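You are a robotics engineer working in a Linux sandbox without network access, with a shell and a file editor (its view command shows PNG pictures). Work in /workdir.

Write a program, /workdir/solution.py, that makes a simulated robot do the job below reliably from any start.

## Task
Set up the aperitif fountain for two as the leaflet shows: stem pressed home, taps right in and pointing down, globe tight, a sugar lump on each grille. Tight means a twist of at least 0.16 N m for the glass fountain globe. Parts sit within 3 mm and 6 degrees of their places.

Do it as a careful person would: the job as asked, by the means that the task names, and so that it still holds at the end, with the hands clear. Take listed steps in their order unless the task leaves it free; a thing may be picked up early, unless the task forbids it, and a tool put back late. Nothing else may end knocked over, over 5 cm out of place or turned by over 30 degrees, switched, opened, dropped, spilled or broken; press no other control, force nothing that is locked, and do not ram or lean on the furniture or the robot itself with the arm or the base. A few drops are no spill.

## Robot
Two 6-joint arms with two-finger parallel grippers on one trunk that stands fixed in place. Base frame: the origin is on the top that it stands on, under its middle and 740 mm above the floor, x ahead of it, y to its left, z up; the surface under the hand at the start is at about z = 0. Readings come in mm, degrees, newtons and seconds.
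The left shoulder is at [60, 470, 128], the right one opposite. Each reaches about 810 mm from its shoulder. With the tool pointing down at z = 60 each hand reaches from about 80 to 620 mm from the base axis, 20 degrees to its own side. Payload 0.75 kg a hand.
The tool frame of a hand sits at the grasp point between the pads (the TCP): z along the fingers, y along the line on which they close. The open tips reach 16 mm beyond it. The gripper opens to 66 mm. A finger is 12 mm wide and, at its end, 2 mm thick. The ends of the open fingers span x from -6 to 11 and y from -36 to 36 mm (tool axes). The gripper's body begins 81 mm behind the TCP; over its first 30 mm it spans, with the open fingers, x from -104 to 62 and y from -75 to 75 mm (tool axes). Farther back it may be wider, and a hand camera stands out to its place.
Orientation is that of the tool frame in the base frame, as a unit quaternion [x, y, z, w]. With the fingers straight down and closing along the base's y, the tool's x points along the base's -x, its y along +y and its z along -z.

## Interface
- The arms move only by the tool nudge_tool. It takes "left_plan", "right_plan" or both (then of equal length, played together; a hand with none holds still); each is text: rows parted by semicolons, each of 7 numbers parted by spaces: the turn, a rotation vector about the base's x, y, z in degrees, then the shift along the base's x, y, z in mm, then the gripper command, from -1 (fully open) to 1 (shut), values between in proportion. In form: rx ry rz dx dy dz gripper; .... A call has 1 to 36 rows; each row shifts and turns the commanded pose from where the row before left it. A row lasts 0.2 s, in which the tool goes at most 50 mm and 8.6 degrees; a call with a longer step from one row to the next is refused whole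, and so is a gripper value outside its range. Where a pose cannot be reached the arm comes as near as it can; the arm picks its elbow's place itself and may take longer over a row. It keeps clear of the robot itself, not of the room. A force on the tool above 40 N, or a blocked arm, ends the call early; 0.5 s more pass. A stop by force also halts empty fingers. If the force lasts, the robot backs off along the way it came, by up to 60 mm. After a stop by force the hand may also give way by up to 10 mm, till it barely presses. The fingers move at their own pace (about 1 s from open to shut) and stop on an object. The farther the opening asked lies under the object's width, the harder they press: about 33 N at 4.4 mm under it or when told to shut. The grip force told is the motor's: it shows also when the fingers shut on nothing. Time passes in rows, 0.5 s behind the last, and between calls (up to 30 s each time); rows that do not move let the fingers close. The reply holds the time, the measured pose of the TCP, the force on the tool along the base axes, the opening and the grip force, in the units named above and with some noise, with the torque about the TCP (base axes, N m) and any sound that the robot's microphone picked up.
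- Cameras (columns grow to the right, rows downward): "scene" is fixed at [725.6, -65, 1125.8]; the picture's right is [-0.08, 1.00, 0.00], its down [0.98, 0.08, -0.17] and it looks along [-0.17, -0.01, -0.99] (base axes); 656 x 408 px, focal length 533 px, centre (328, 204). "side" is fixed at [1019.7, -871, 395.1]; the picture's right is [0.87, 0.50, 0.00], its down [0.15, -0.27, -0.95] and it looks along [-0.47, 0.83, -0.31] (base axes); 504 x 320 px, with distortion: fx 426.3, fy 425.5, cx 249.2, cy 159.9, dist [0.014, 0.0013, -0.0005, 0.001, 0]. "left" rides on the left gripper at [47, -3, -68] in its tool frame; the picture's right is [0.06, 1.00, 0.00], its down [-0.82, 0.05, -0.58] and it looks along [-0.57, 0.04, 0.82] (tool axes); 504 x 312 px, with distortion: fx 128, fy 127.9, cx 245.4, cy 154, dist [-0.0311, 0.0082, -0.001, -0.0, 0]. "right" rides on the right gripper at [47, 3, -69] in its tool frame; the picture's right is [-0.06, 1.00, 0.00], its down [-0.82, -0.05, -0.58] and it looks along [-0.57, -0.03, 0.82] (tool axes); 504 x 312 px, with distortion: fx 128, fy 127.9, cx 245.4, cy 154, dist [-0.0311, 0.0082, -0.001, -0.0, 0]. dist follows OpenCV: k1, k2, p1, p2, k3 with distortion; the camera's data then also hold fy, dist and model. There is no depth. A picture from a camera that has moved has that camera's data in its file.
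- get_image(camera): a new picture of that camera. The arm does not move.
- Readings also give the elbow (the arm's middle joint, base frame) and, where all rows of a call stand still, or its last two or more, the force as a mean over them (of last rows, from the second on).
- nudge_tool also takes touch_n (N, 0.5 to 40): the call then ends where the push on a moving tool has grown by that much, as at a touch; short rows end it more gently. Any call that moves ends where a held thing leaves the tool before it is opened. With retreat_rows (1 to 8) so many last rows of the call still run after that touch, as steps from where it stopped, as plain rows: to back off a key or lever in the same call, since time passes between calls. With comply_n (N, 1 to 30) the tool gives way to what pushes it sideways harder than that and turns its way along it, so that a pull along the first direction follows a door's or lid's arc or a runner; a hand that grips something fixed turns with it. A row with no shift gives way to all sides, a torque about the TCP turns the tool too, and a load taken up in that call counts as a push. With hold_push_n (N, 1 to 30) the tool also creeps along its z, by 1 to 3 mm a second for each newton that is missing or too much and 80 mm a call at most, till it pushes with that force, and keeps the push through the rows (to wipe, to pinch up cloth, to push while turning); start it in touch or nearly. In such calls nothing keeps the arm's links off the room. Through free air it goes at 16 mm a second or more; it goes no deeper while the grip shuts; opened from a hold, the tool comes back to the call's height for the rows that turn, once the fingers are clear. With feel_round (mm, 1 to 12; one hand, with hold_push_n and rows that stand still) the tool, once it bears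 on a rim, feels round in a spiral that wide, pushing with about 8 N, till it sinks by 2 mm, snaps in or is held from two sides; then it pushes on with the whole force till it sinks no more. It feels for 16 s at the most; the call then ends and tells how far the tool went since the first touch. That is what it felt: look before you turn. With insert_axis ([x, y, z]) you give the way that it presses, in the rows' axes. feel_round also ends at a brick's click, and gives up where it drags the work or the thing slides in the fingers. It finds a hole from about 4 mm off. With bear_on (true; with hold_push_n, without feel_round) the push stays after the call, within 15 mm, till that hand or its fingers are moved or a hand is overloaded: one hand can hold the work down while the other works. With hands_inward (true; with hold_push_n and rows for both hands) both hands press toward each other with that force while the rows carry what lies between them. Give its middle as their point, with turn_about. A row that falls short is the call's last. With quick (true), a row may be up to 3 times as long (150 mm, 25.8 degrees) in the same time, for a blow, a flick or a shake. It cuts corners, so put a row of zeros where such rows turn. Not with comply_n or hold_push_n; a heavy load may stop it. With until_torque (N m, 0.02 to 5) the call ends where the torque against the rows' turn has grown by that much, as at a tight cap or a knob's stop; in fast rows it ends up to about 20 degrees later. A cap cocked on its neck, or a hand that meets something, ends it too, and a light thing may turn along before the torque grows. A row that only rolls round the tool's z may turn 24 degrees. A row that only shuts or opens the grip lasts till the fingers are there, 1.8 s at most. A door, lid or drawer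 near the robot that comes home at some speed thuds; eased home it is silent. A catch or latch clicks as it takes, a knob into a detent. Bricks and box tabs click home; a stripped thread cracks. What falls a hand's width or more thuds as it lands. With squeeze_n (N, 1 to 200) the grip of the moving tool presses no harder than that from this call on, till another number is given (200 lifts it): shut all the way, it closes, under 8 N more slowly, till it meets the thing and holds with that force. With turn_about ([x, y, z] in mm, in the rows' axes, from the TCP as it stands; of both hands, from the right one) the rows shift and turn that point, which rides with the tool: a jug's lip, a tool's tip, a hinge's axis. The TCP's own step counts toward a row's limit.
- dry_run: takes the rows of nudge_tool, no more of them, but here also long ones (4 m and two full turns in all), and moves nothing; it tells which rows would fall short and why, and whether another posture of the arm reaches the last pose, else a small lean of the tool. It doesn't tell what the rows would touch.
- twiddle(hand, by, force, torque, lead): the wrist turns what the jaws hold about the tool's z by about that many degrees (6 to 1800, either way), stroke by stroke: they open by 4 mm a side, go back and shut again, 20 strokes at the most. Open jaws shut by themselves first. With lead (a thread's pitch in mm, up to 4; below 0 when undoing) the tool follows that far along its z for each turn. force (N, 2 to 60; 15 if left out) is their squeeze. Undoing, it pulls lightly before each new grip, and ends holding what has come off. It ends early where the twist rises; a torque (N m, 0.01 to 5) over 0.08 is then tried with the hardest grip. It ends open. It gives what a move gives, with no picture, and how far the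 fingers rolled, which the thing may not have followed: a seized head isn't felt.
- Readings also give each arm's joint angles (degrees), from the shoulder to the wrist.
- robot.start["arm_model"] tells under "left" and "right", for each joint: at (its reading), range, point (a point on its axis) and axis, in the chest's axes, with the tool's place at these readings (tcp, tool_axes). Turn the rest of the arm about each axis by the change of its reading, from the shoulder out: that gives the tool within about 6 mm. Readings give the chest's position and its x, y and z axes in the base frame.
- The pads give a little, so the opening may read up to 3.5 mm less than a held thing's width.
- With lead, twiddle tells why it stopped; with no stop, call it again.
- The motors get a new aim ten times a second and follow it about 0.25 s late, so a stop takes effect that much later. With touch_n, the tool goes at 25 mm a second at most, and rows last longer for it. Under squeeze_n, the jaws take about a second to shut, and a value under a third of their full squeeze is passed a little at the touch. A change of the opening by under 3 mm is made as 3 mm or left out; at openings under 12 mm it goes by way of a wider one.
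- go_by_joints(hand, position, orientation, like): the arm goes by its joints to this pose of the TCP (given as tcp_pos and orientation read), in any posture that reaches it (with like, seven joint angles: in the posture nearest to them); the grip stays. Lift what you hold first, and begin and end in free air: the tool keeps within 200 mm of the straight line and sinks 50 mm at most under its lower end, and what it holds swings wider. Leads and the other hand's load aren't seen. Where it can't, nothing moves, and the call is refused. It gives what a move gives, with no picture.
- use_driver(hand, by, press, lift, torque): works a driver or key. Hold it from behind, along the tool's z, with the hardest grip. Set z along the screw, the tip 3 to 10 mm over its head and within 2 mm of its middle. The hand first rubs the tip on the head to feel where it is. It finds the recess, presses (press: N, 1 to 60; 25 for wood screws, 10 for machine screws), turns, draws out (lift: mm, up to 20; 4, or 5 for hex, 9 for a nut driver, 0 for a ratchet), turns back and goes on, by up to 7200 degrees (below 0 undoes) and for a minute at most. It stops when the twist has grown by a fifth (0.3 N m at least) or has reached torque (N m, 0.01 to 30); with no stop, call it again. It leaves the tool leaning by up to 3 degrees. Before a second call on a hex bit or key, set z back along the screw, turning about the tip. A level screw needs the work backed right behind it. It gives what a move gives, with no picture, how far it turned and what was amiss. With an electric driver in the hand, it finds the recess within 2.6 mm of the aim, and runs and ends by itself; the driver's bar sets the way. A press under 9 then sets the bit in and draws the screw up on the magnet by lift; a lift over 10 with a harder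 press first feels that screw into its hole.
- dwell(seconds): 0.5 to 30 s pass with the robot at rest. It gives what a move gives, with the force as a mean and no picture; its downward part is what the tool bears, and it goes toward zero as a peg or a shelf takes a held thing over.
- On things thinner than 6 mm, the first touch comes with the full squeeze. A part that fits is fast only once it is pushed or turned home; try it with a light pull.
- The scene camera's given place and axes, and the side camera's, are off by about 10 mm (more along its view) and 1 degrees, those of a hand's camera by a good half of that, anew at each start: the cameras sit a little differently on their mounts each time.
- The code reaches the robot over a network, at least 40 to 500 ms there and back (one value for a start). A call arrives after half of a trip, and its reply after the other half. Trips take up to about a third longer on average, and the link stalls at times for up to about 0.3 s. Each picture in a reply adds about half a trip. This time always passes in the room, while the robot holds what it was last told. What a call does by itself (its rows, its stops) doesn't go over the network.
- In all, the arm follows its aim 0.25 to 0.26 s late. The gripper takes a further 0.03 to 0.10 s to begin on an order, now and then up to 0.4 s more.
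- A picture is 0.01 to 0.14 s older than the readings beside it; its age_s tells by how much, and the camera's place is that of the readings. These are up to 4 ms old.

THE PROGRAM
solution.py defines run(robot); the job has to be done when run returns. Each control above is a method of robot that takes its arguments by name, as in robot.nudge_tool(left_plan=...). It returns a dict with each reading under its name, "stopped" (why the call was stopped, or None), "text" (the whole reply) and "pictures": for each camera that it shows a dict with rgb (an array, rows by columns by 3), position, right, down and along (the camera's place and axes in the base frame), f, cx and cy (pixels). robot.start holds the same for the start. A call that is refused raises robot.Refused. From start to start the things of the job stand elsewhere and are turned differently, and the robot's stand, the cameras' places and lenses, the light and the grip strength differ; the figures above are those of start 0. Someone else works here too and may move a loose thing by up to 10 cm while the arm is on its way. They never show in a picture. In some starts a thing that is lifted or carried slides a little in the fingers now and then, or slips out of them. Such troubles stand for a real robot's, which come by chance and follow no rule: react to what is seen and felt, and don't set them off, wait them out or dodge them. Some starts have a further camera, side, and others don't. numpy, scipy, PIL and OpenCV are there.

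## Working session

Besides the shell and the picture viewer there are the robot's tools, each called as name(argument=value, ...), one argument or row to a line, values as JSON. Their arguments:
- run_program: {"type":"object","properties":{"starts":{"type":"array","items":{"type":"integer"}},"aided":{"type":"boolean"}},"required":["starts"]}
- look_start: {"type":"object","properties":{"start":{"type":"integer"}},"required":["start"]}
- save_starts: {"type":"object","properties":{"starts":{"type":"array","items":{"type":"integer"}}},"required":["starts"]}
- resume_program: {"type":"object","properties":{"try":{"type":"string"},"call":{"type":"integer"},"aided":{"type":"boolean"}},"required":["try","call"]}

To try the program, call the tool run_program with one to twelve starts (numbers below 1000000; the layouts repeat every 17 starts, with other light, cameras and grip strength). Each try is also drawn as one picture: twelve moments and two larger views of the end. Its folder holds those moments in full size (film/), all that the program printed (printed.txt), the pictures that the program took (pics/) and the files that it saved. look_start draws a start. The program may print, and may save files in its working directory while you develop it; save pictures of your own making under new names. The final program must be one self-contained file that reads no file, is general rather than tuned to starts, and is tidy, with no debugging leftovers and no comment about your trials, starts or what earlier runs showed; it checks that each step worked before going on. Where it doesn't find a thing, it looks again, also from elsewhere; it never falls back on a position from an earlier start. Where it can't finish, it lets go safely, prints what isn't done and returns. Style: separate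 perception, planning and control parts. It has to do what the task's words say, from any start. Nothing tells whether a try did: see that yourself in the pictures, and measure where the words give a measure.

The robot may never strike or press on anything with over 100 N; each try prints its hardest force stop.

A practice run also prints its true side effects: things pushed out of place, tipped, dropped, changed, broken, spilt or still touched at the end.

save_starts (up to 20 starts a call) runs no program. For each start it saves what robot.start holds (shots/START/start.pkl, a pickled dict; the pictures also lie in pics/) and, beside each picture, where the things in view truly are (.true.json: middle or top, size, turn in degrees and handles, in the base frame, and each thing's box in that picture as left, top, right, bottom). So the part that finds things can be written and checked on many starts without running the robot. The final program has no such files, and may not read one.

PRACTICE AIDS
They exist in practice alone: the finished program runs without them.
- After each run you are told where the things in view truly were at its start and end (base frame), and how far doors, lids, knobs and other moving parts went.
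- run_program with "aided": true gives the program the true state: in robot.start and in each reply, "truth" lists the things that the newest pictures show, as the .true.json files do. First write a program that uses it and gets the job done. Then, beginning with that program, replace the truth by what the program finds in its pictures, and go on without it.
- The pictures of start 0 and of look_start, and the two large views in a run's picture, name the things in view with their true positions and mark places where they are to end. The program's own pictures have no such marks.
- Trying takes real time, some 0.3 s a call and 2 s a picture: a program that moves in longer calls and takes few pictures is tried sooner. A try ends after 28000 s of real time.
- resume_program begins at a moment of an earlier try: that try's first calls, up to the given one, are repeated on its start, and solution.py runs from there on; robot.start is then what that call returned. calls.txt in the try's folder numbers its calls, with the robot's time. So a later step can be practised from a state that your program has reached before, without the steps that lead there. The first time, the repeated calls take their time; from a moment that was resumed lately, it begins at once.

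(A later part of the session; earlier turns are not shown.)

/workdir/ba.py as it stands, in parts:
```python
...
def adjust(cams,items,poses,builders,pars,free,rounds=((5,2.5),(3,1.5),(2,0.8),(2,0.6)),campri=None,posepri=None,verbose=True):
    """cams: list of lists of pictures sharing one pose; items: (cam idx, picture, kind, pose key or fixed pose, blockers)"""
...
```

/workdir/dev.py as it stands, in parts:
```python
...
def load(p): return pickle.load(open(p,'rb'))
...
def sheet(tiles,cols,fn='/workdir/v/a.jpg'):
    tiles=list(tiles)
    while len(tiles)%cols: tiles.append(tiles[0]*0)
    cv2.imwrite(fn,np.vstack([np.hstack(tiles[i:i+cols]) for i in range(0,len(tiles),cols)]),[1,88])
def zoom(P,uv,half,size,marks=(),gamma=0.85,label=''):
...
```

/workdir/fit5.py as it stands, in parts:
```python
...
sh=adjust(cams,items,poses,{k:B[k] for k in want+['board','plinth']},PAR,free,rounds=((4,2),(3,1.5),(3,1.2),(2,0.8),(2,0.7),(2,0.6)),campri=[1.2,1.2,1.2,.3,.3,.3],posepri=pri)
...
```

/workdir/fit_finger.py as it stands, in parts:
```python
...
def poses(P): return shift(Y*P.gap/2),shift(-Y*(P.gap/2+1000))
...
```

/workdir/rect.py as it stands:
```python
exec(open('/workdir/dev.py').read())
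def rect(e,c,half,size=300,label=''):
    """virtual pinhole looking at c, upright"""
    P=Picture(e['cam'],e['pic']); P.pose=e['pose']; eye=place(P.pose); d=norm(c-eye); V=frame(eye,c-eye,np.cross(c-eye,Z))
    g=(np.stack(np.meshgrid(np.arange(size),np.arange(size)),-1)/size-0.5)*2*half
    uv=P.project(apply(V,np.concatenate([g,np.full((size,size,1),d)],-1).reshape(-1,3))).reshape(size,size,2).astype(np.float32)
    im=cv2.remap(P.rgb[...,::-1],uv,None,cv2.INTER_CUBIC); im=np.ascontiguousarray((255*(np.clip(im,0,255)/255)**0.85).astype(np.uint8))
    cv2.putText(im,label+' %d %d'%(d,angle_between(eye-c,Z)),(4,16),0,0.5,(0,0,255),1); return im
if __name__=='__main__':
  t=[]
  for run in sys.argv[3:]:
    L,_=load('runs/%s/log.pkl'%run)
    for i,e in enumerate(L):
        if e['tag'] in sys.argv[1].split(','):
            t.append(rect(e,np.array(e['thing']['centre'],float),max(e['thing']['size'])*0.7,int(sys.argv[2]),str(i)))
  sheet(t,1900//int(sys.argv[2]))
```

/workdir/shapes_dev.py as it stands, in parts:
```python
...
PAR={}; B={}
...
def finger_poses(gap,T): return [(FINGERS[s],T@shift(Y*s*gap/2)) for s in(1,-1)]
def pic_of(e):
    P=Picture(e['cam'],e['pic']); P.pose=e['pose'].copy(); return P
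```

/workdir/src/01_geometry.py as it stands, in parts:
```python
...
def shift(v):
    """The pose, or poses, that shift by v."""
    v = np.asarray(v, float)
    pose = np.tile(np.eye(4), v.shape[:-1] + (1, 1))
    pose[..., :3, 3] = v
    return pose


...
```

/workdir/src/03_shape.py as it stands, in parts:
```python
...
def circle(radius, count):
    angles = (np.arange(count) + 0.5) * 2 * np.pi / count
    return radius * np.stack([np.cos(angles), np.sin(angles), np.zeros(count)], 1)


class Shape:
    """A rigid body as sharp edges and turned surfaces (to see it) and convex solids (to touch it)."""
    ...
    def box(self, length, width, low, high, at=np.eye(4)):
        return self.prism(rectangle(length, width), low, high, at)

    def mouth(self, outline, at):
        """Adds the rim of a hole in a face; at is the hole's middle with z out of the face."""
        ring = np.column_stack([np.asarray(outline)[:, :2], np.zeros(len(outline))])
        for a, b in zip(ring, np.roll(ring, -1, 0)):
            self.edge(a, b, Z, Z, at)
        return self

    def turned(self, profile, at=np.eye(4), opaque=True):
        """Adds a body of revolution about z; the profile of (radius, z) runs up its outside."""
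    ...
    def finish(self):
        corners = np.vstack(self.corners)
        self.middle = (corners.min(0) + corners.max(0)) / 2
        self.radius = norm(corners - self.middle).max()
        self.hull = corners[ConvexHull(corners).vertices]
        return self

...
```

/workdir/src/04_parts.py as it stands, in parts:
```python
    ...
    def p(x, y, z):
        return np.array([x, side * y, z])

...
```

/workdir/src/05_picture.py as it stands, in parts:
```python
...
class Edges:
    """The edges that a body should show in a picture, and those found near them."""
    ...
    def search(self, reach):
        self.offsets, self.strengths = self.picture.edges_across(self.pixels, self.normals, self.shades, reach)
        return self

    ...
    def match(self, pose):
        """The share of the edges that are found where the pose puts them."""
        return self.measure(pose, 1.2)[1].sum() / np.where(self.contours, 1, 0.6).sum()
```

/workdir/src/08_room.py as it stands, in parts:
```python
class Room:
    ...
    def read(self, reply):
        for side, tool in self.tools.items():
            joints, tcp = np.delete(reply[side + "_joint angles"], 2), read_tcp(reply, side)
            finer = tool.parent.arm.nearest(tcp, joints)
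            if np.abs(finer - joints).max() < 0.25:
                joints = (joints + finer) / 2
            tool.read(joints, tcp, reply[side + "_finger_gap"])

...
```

View /workdir/v/a.jpg

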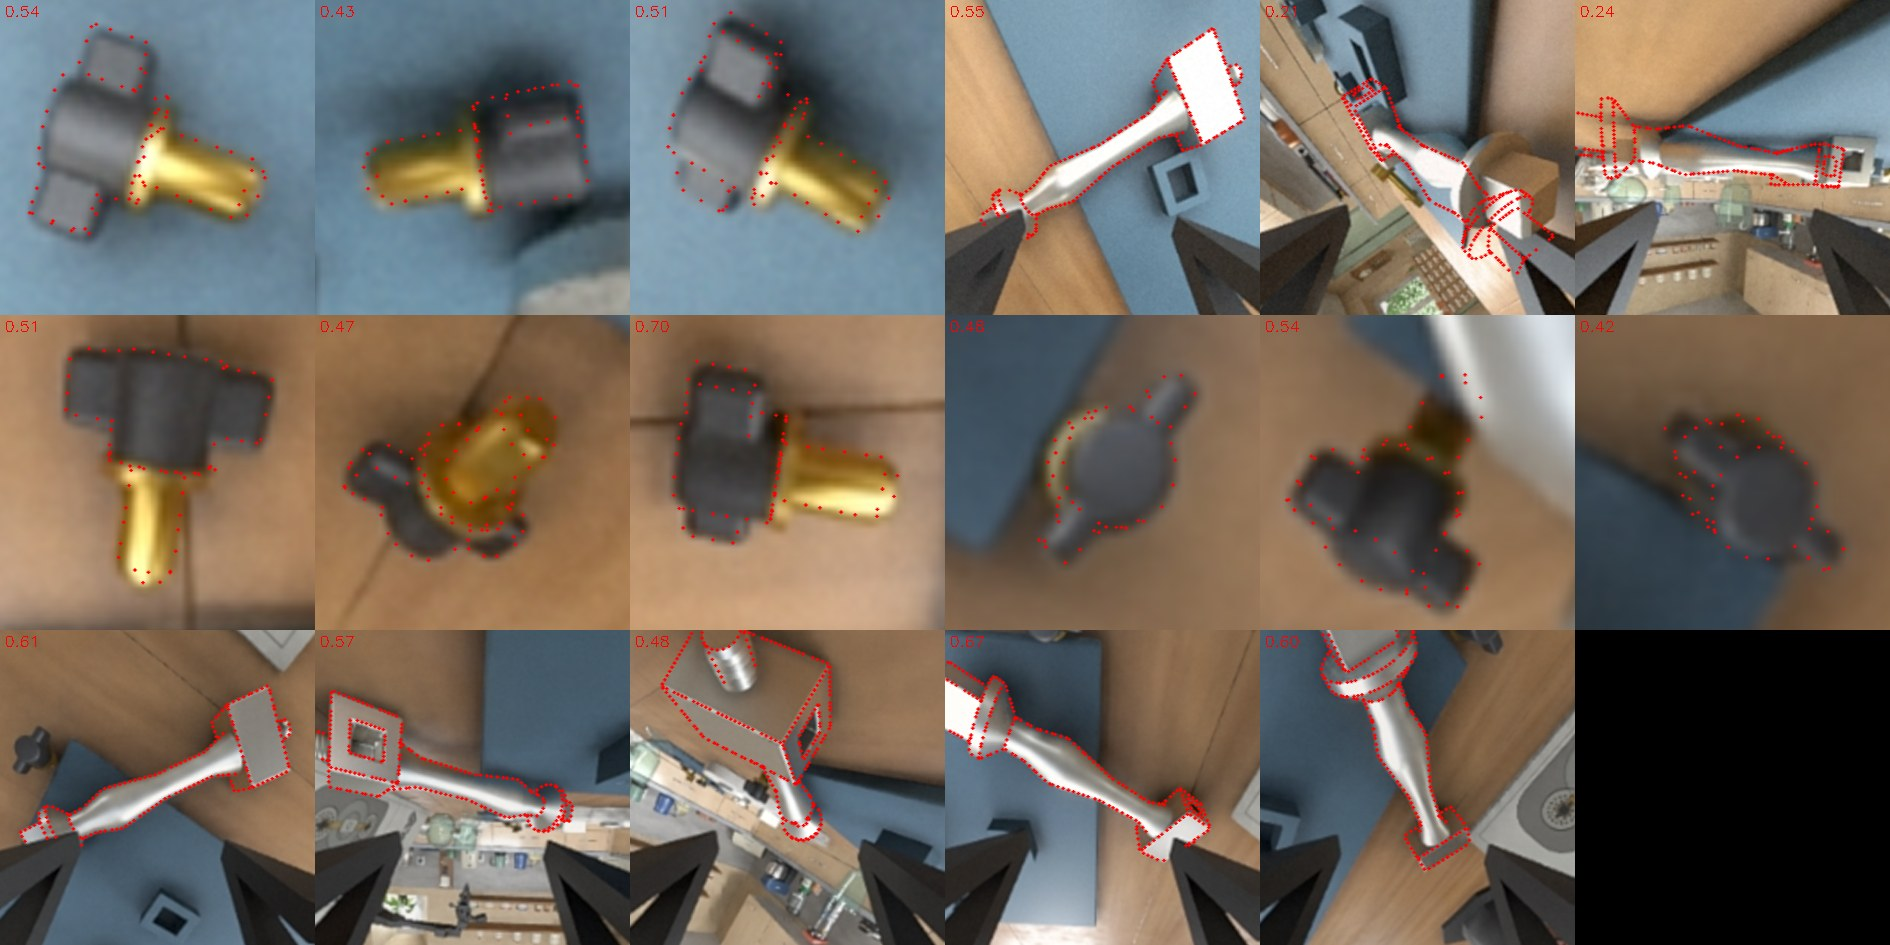

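View /workdir/v/b.jpg

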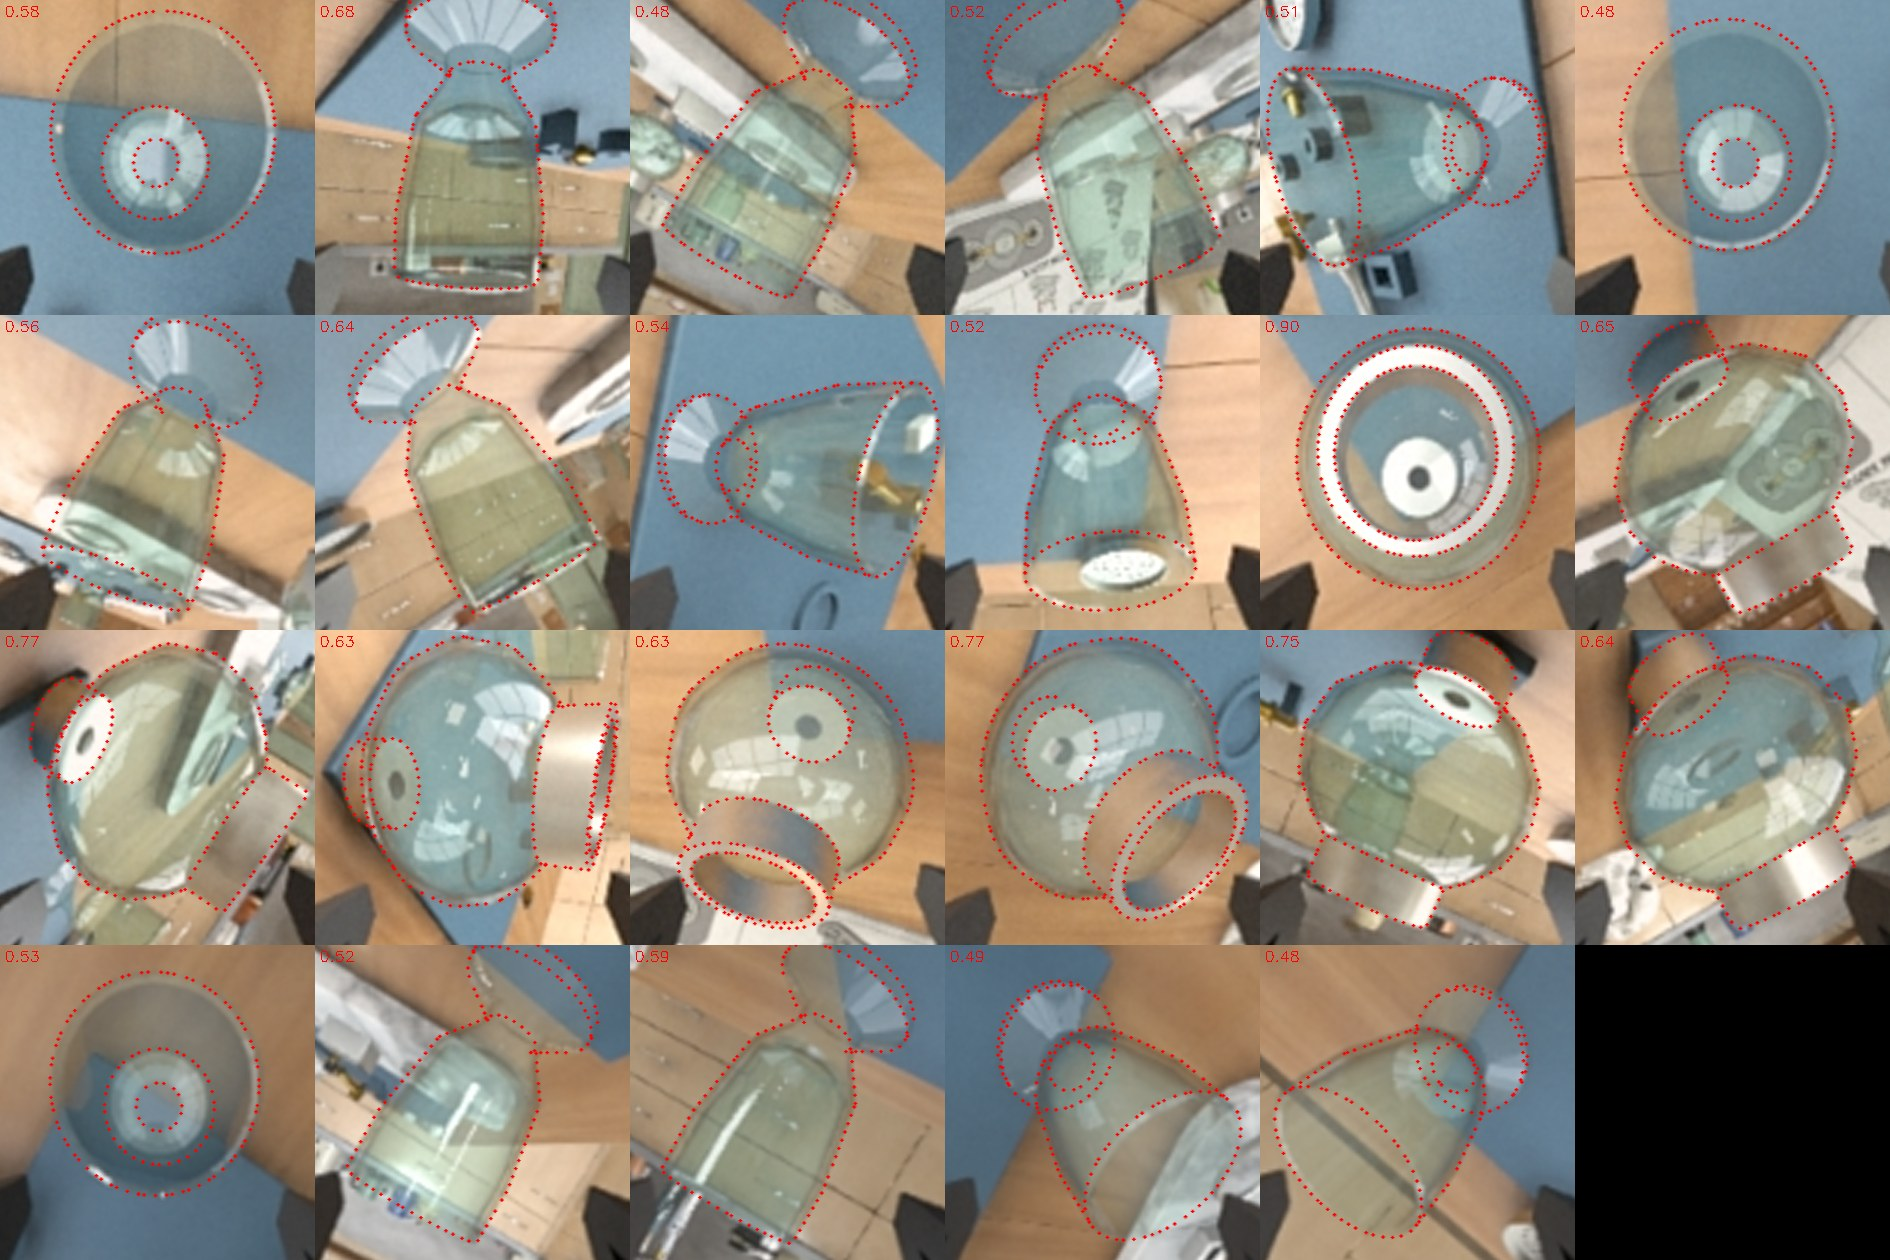

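```bash
cd /workdir
cat > fit6.py <<'E'
exec(open('/workdir/shapes_dev.py').read())
PAR['L']=dict(l=290,w=270,t=8,bx=-37,by=-25,bl=9,bw=19,bh=28,px=20,py=-25,pr=10.5,ph=21,qx=90,qy=-25,qr=11,qh=22,sx=-30,sy=70,sl=34,sw=28,sh=26)
PAR['R']=dict(l=290,w=270,t=8,bx=37,by=-25,bl=9,bw=19,bh=28,px=-20,py=-25,pr=10.5,ph=21,qx=-90,qy=-25,qr=11,qh=22,sx=0,sy=65,sl=26,sw=20,sh=14)
def brd(p,ring):
    S=Shape(2.0).box(p['l'],p['w'],0,p['t']).box(p['bl'],p['bw'],8,p['bh'],shift([p['bx'],p['by'],0]))
    for n in 'pq': S.turned([(p[n+'r'],8),(p[n+'r'],p[n+'h']),(0,p[n+'h'])],shift([p[n+'x'],p[n+'y'],0]))
    A=shift([p['sx'],p['sy'],0])
    if ring: S.turned([(p['sl'],8),(p['sl'],p['sh']),(0,p['sh'])],A).mouth(circle(p['sw'],30),A@shift(Z*p['sh']))
    else: S.box(p['sl'],p['sw'],8,p['sh'],A)
    return S.finish()
B['L']=lambda p:brd(p,0); B['R']=lambda p:brd(p,1)
cams=[];items=[];poses={};pri={}
run='011_start3'; L,_=load('runs/%s/log.pkl'%run)
for n,T in L[-1]['bodies']:
    k='plinth' if n=='plinth' else 'LR'[int(T[1,3]<0)]
    if n!='leaflet': poses[k]=T; pri[k]=[.4,.4,.01,.01,.01,.3]
for i,e in enumerate(L[1:],1):
    if e['tag'] in('board','tap','key','grille','glass','lump'):
        P=pic_of(e); cams.append([P]); f=finger_poses(66,e['tool'])
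        for k in poses: items.append((len(cams)-1,P,k,k,f))
for it in range(2): sh=adjust(cams,items,poses,{k:B[k] for k in poses},PAR,{k:list(PAR[k]) for k in 'LR'},rounds=((5,3),(4,2),(3,1.2),(2,0.7)),campri=[1.2,1.2,1.2,.3,.3,.3],posepri=pri,verbose=it)
tiles=[]
for k,n in (('L',3),('R',3),('plinth',6)):
    c=[(-Edges(P,sh[k],poses[k],f,3).count,ci,P,f) for ci,P,kk,_,f in items if kk==k]; c.sort(key=lambda a:a[:2])
    for _,ci,P,f in c[:n]:
        e=Edges(P,sh[k],poses[k],f,4).search(2); tiles.append(zoom(P,np.median(e.pixels,0),110,(470,400),[(e.pixels,(0,0,255))],label='%.2f'%e.match(poses[k])))
sheet(tiles,4)
E
python3 fit6.py
```

```text
{'L': '0.78 0.65', 'plinth': '0.98 0.60', 'R': '0.75 0.64'}
{'L': '0.55 0.62', 'plinth': '0.74 0.54', 'R': '0.51 0.61'}
{'L': '0.36 0.57', 'plinth': '0.53 0.45', 'R': '0.33 0.57'}
{'L': '0.24 0.50', 'plinth': '0.37 0.35', 'R': '0.22 0.51'}
L {'l': '288.83~0.22', 'w': '269.01~0.20', 't': '7.05~0.03', 'bx': '-36.63~0.09', 'by': '-25.03~0.08', 'bl': '9.51~0.05', 'bw': '19.60~0.07', 'bh': '26.76~0.09', 'px': '20.23~0.08', 'py': '-25.03~0.08', 'pr': '10.95~0.03', 'ph': '21.70~0.07', 'qx': '90.11~0.08', 'qy': '-25.01~0.08', 'qr': '10.95~0.03', 'qh': '22.04~0.07', 'sx': '-29.58~0.10', 'sy': '69.94~0.09', 'sl': '33.72~0.12', 'sw': '27.98~0.10', 'sh': '21.41~0.06'}
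R {'l': '288.85~0.22', 'w': '269.04~0.21', 't': '7.34~0.03', 'bx': '36.72~0.09', 'by': '-24.88~0.08', 'bl': '9.44~0.10', 'bw': '19.26~0.10', 'bh': '31.35~0.11', 'px': '-20.26~0.09', 'py': '-24.91~0.08', 'pr': '10.74~0.04', 'ph': '24.08~0.09', 'qx': '-90.23~0.09', 'qy': '-24.90~0.09', 'qr': '10.95~0.03', 'qh': '22.24~0.07', 'sx': '-0.10~0.08', 'sy': '65.23~0.09', 'sl': '25.97~0.04', 'sw': '19.93~0.04', 'sh': '13.65~0.06'}
```

View /workdir/v/a.jpg

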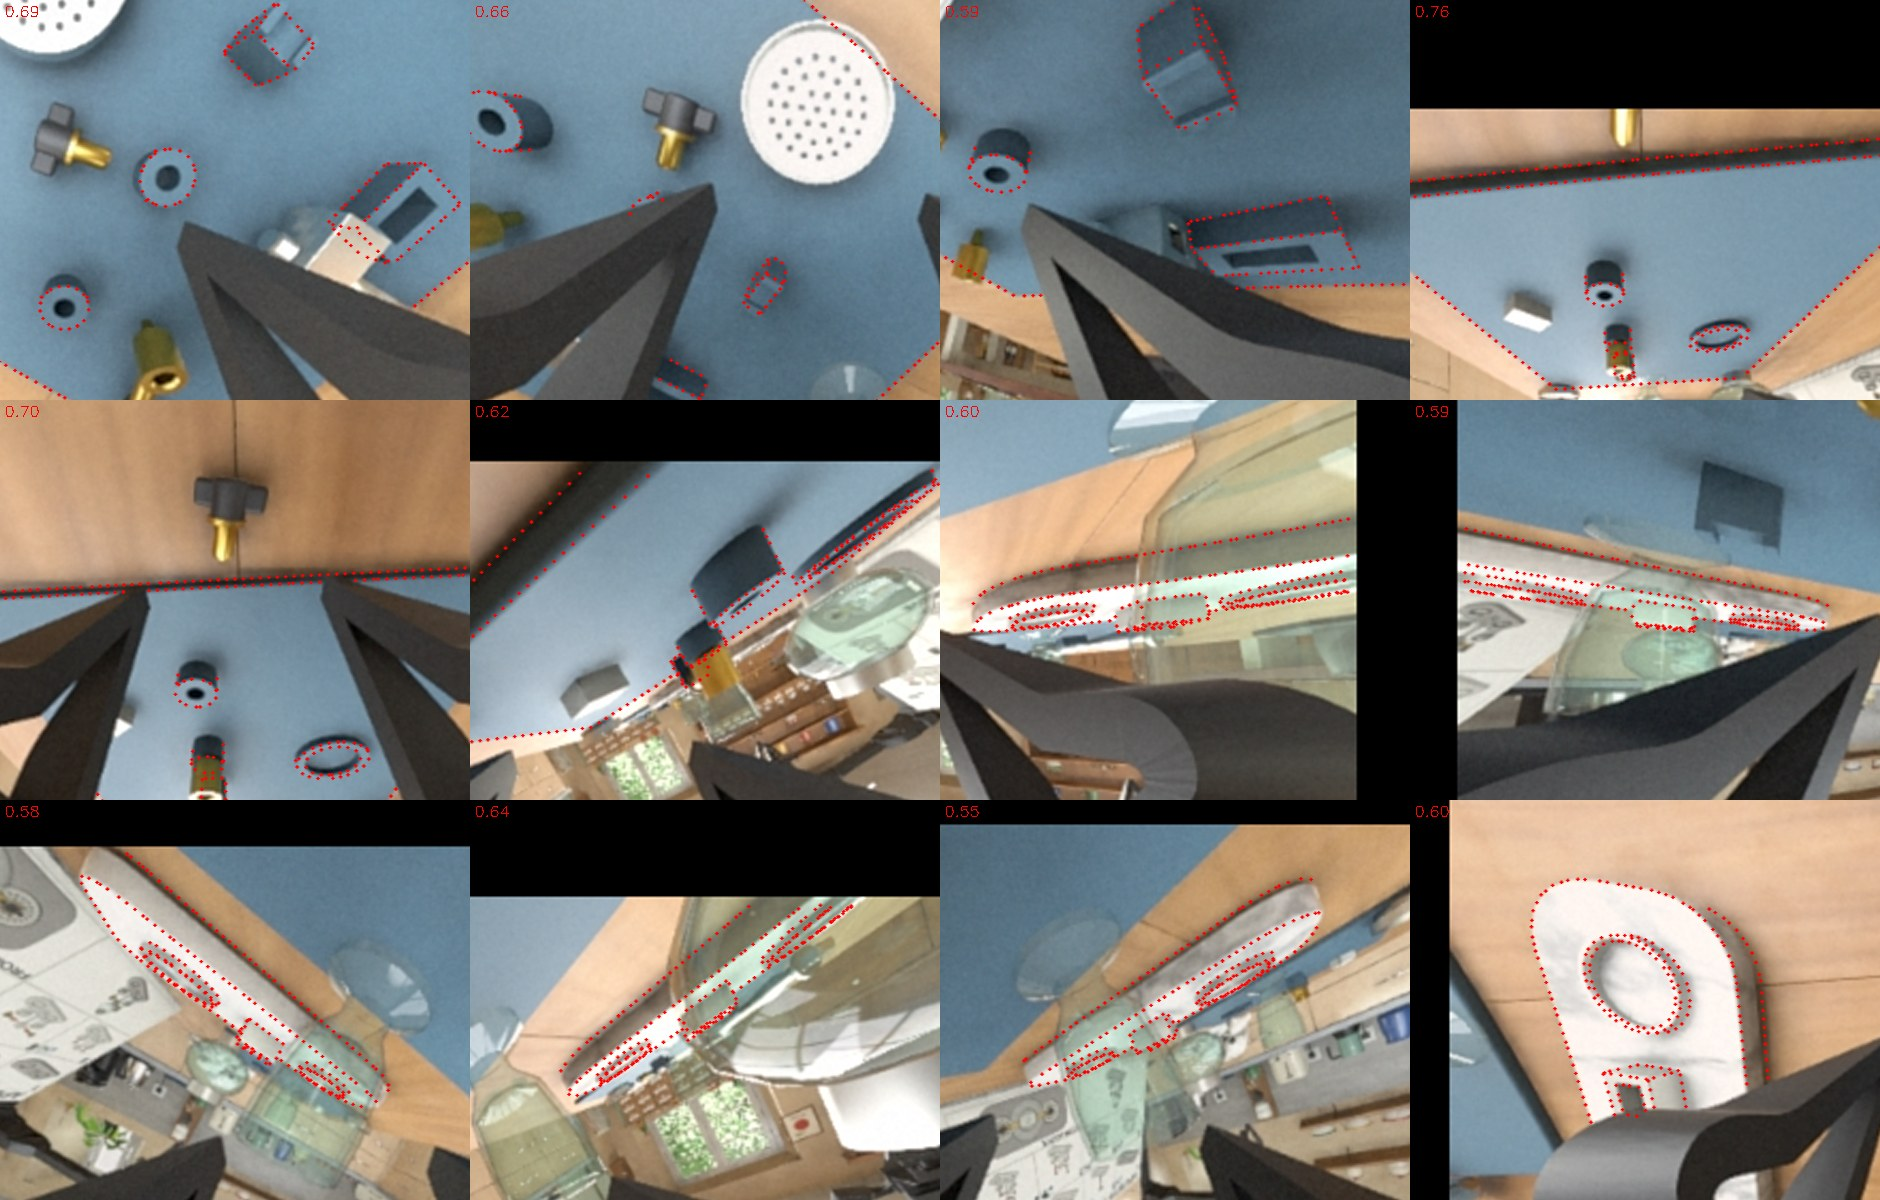

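```bash
cd /workdir && ls && wc -l src/* exp/* && cat build.sh
```

```text
__pycache__
ba.py
build.sh
crop.py
dev.py
exp
fit1.py
fit2.py
fit3.py
fit4.py
fit5.py
fit6.py
fit_finger.py
parts_dev.py
pics
rect.py
runs
shapes_dev.py
shots
solution.py
src
start0
t1.py
tools_show.py
v
  130 src/01_geometry.py
   69 src/02_arm.py
  141 src/03_shape.py
   91 src/04_parts.py
   27 src/04_parts2.py
  181 src/05_picture.py
  228 src/06_belief.py
   62 src/07_search.py
   83 src/08_room.py
  111 src/09_space.py
   99 src/11_hand.py
  129 src/kin0.py
    4 exp/common.py
   56 exp/gather.py
   20 exp/jit.py
 1431 total
#!/bin/bash
# ./build.sh [dev files...] -> solution.py
cd /workdir; cat $(ls src/[0-9][0-9]_*.py | LC_ALL=C sort) "$@" > solution.py; python3 -m py_compile solution.py && wc -l solution.py
```

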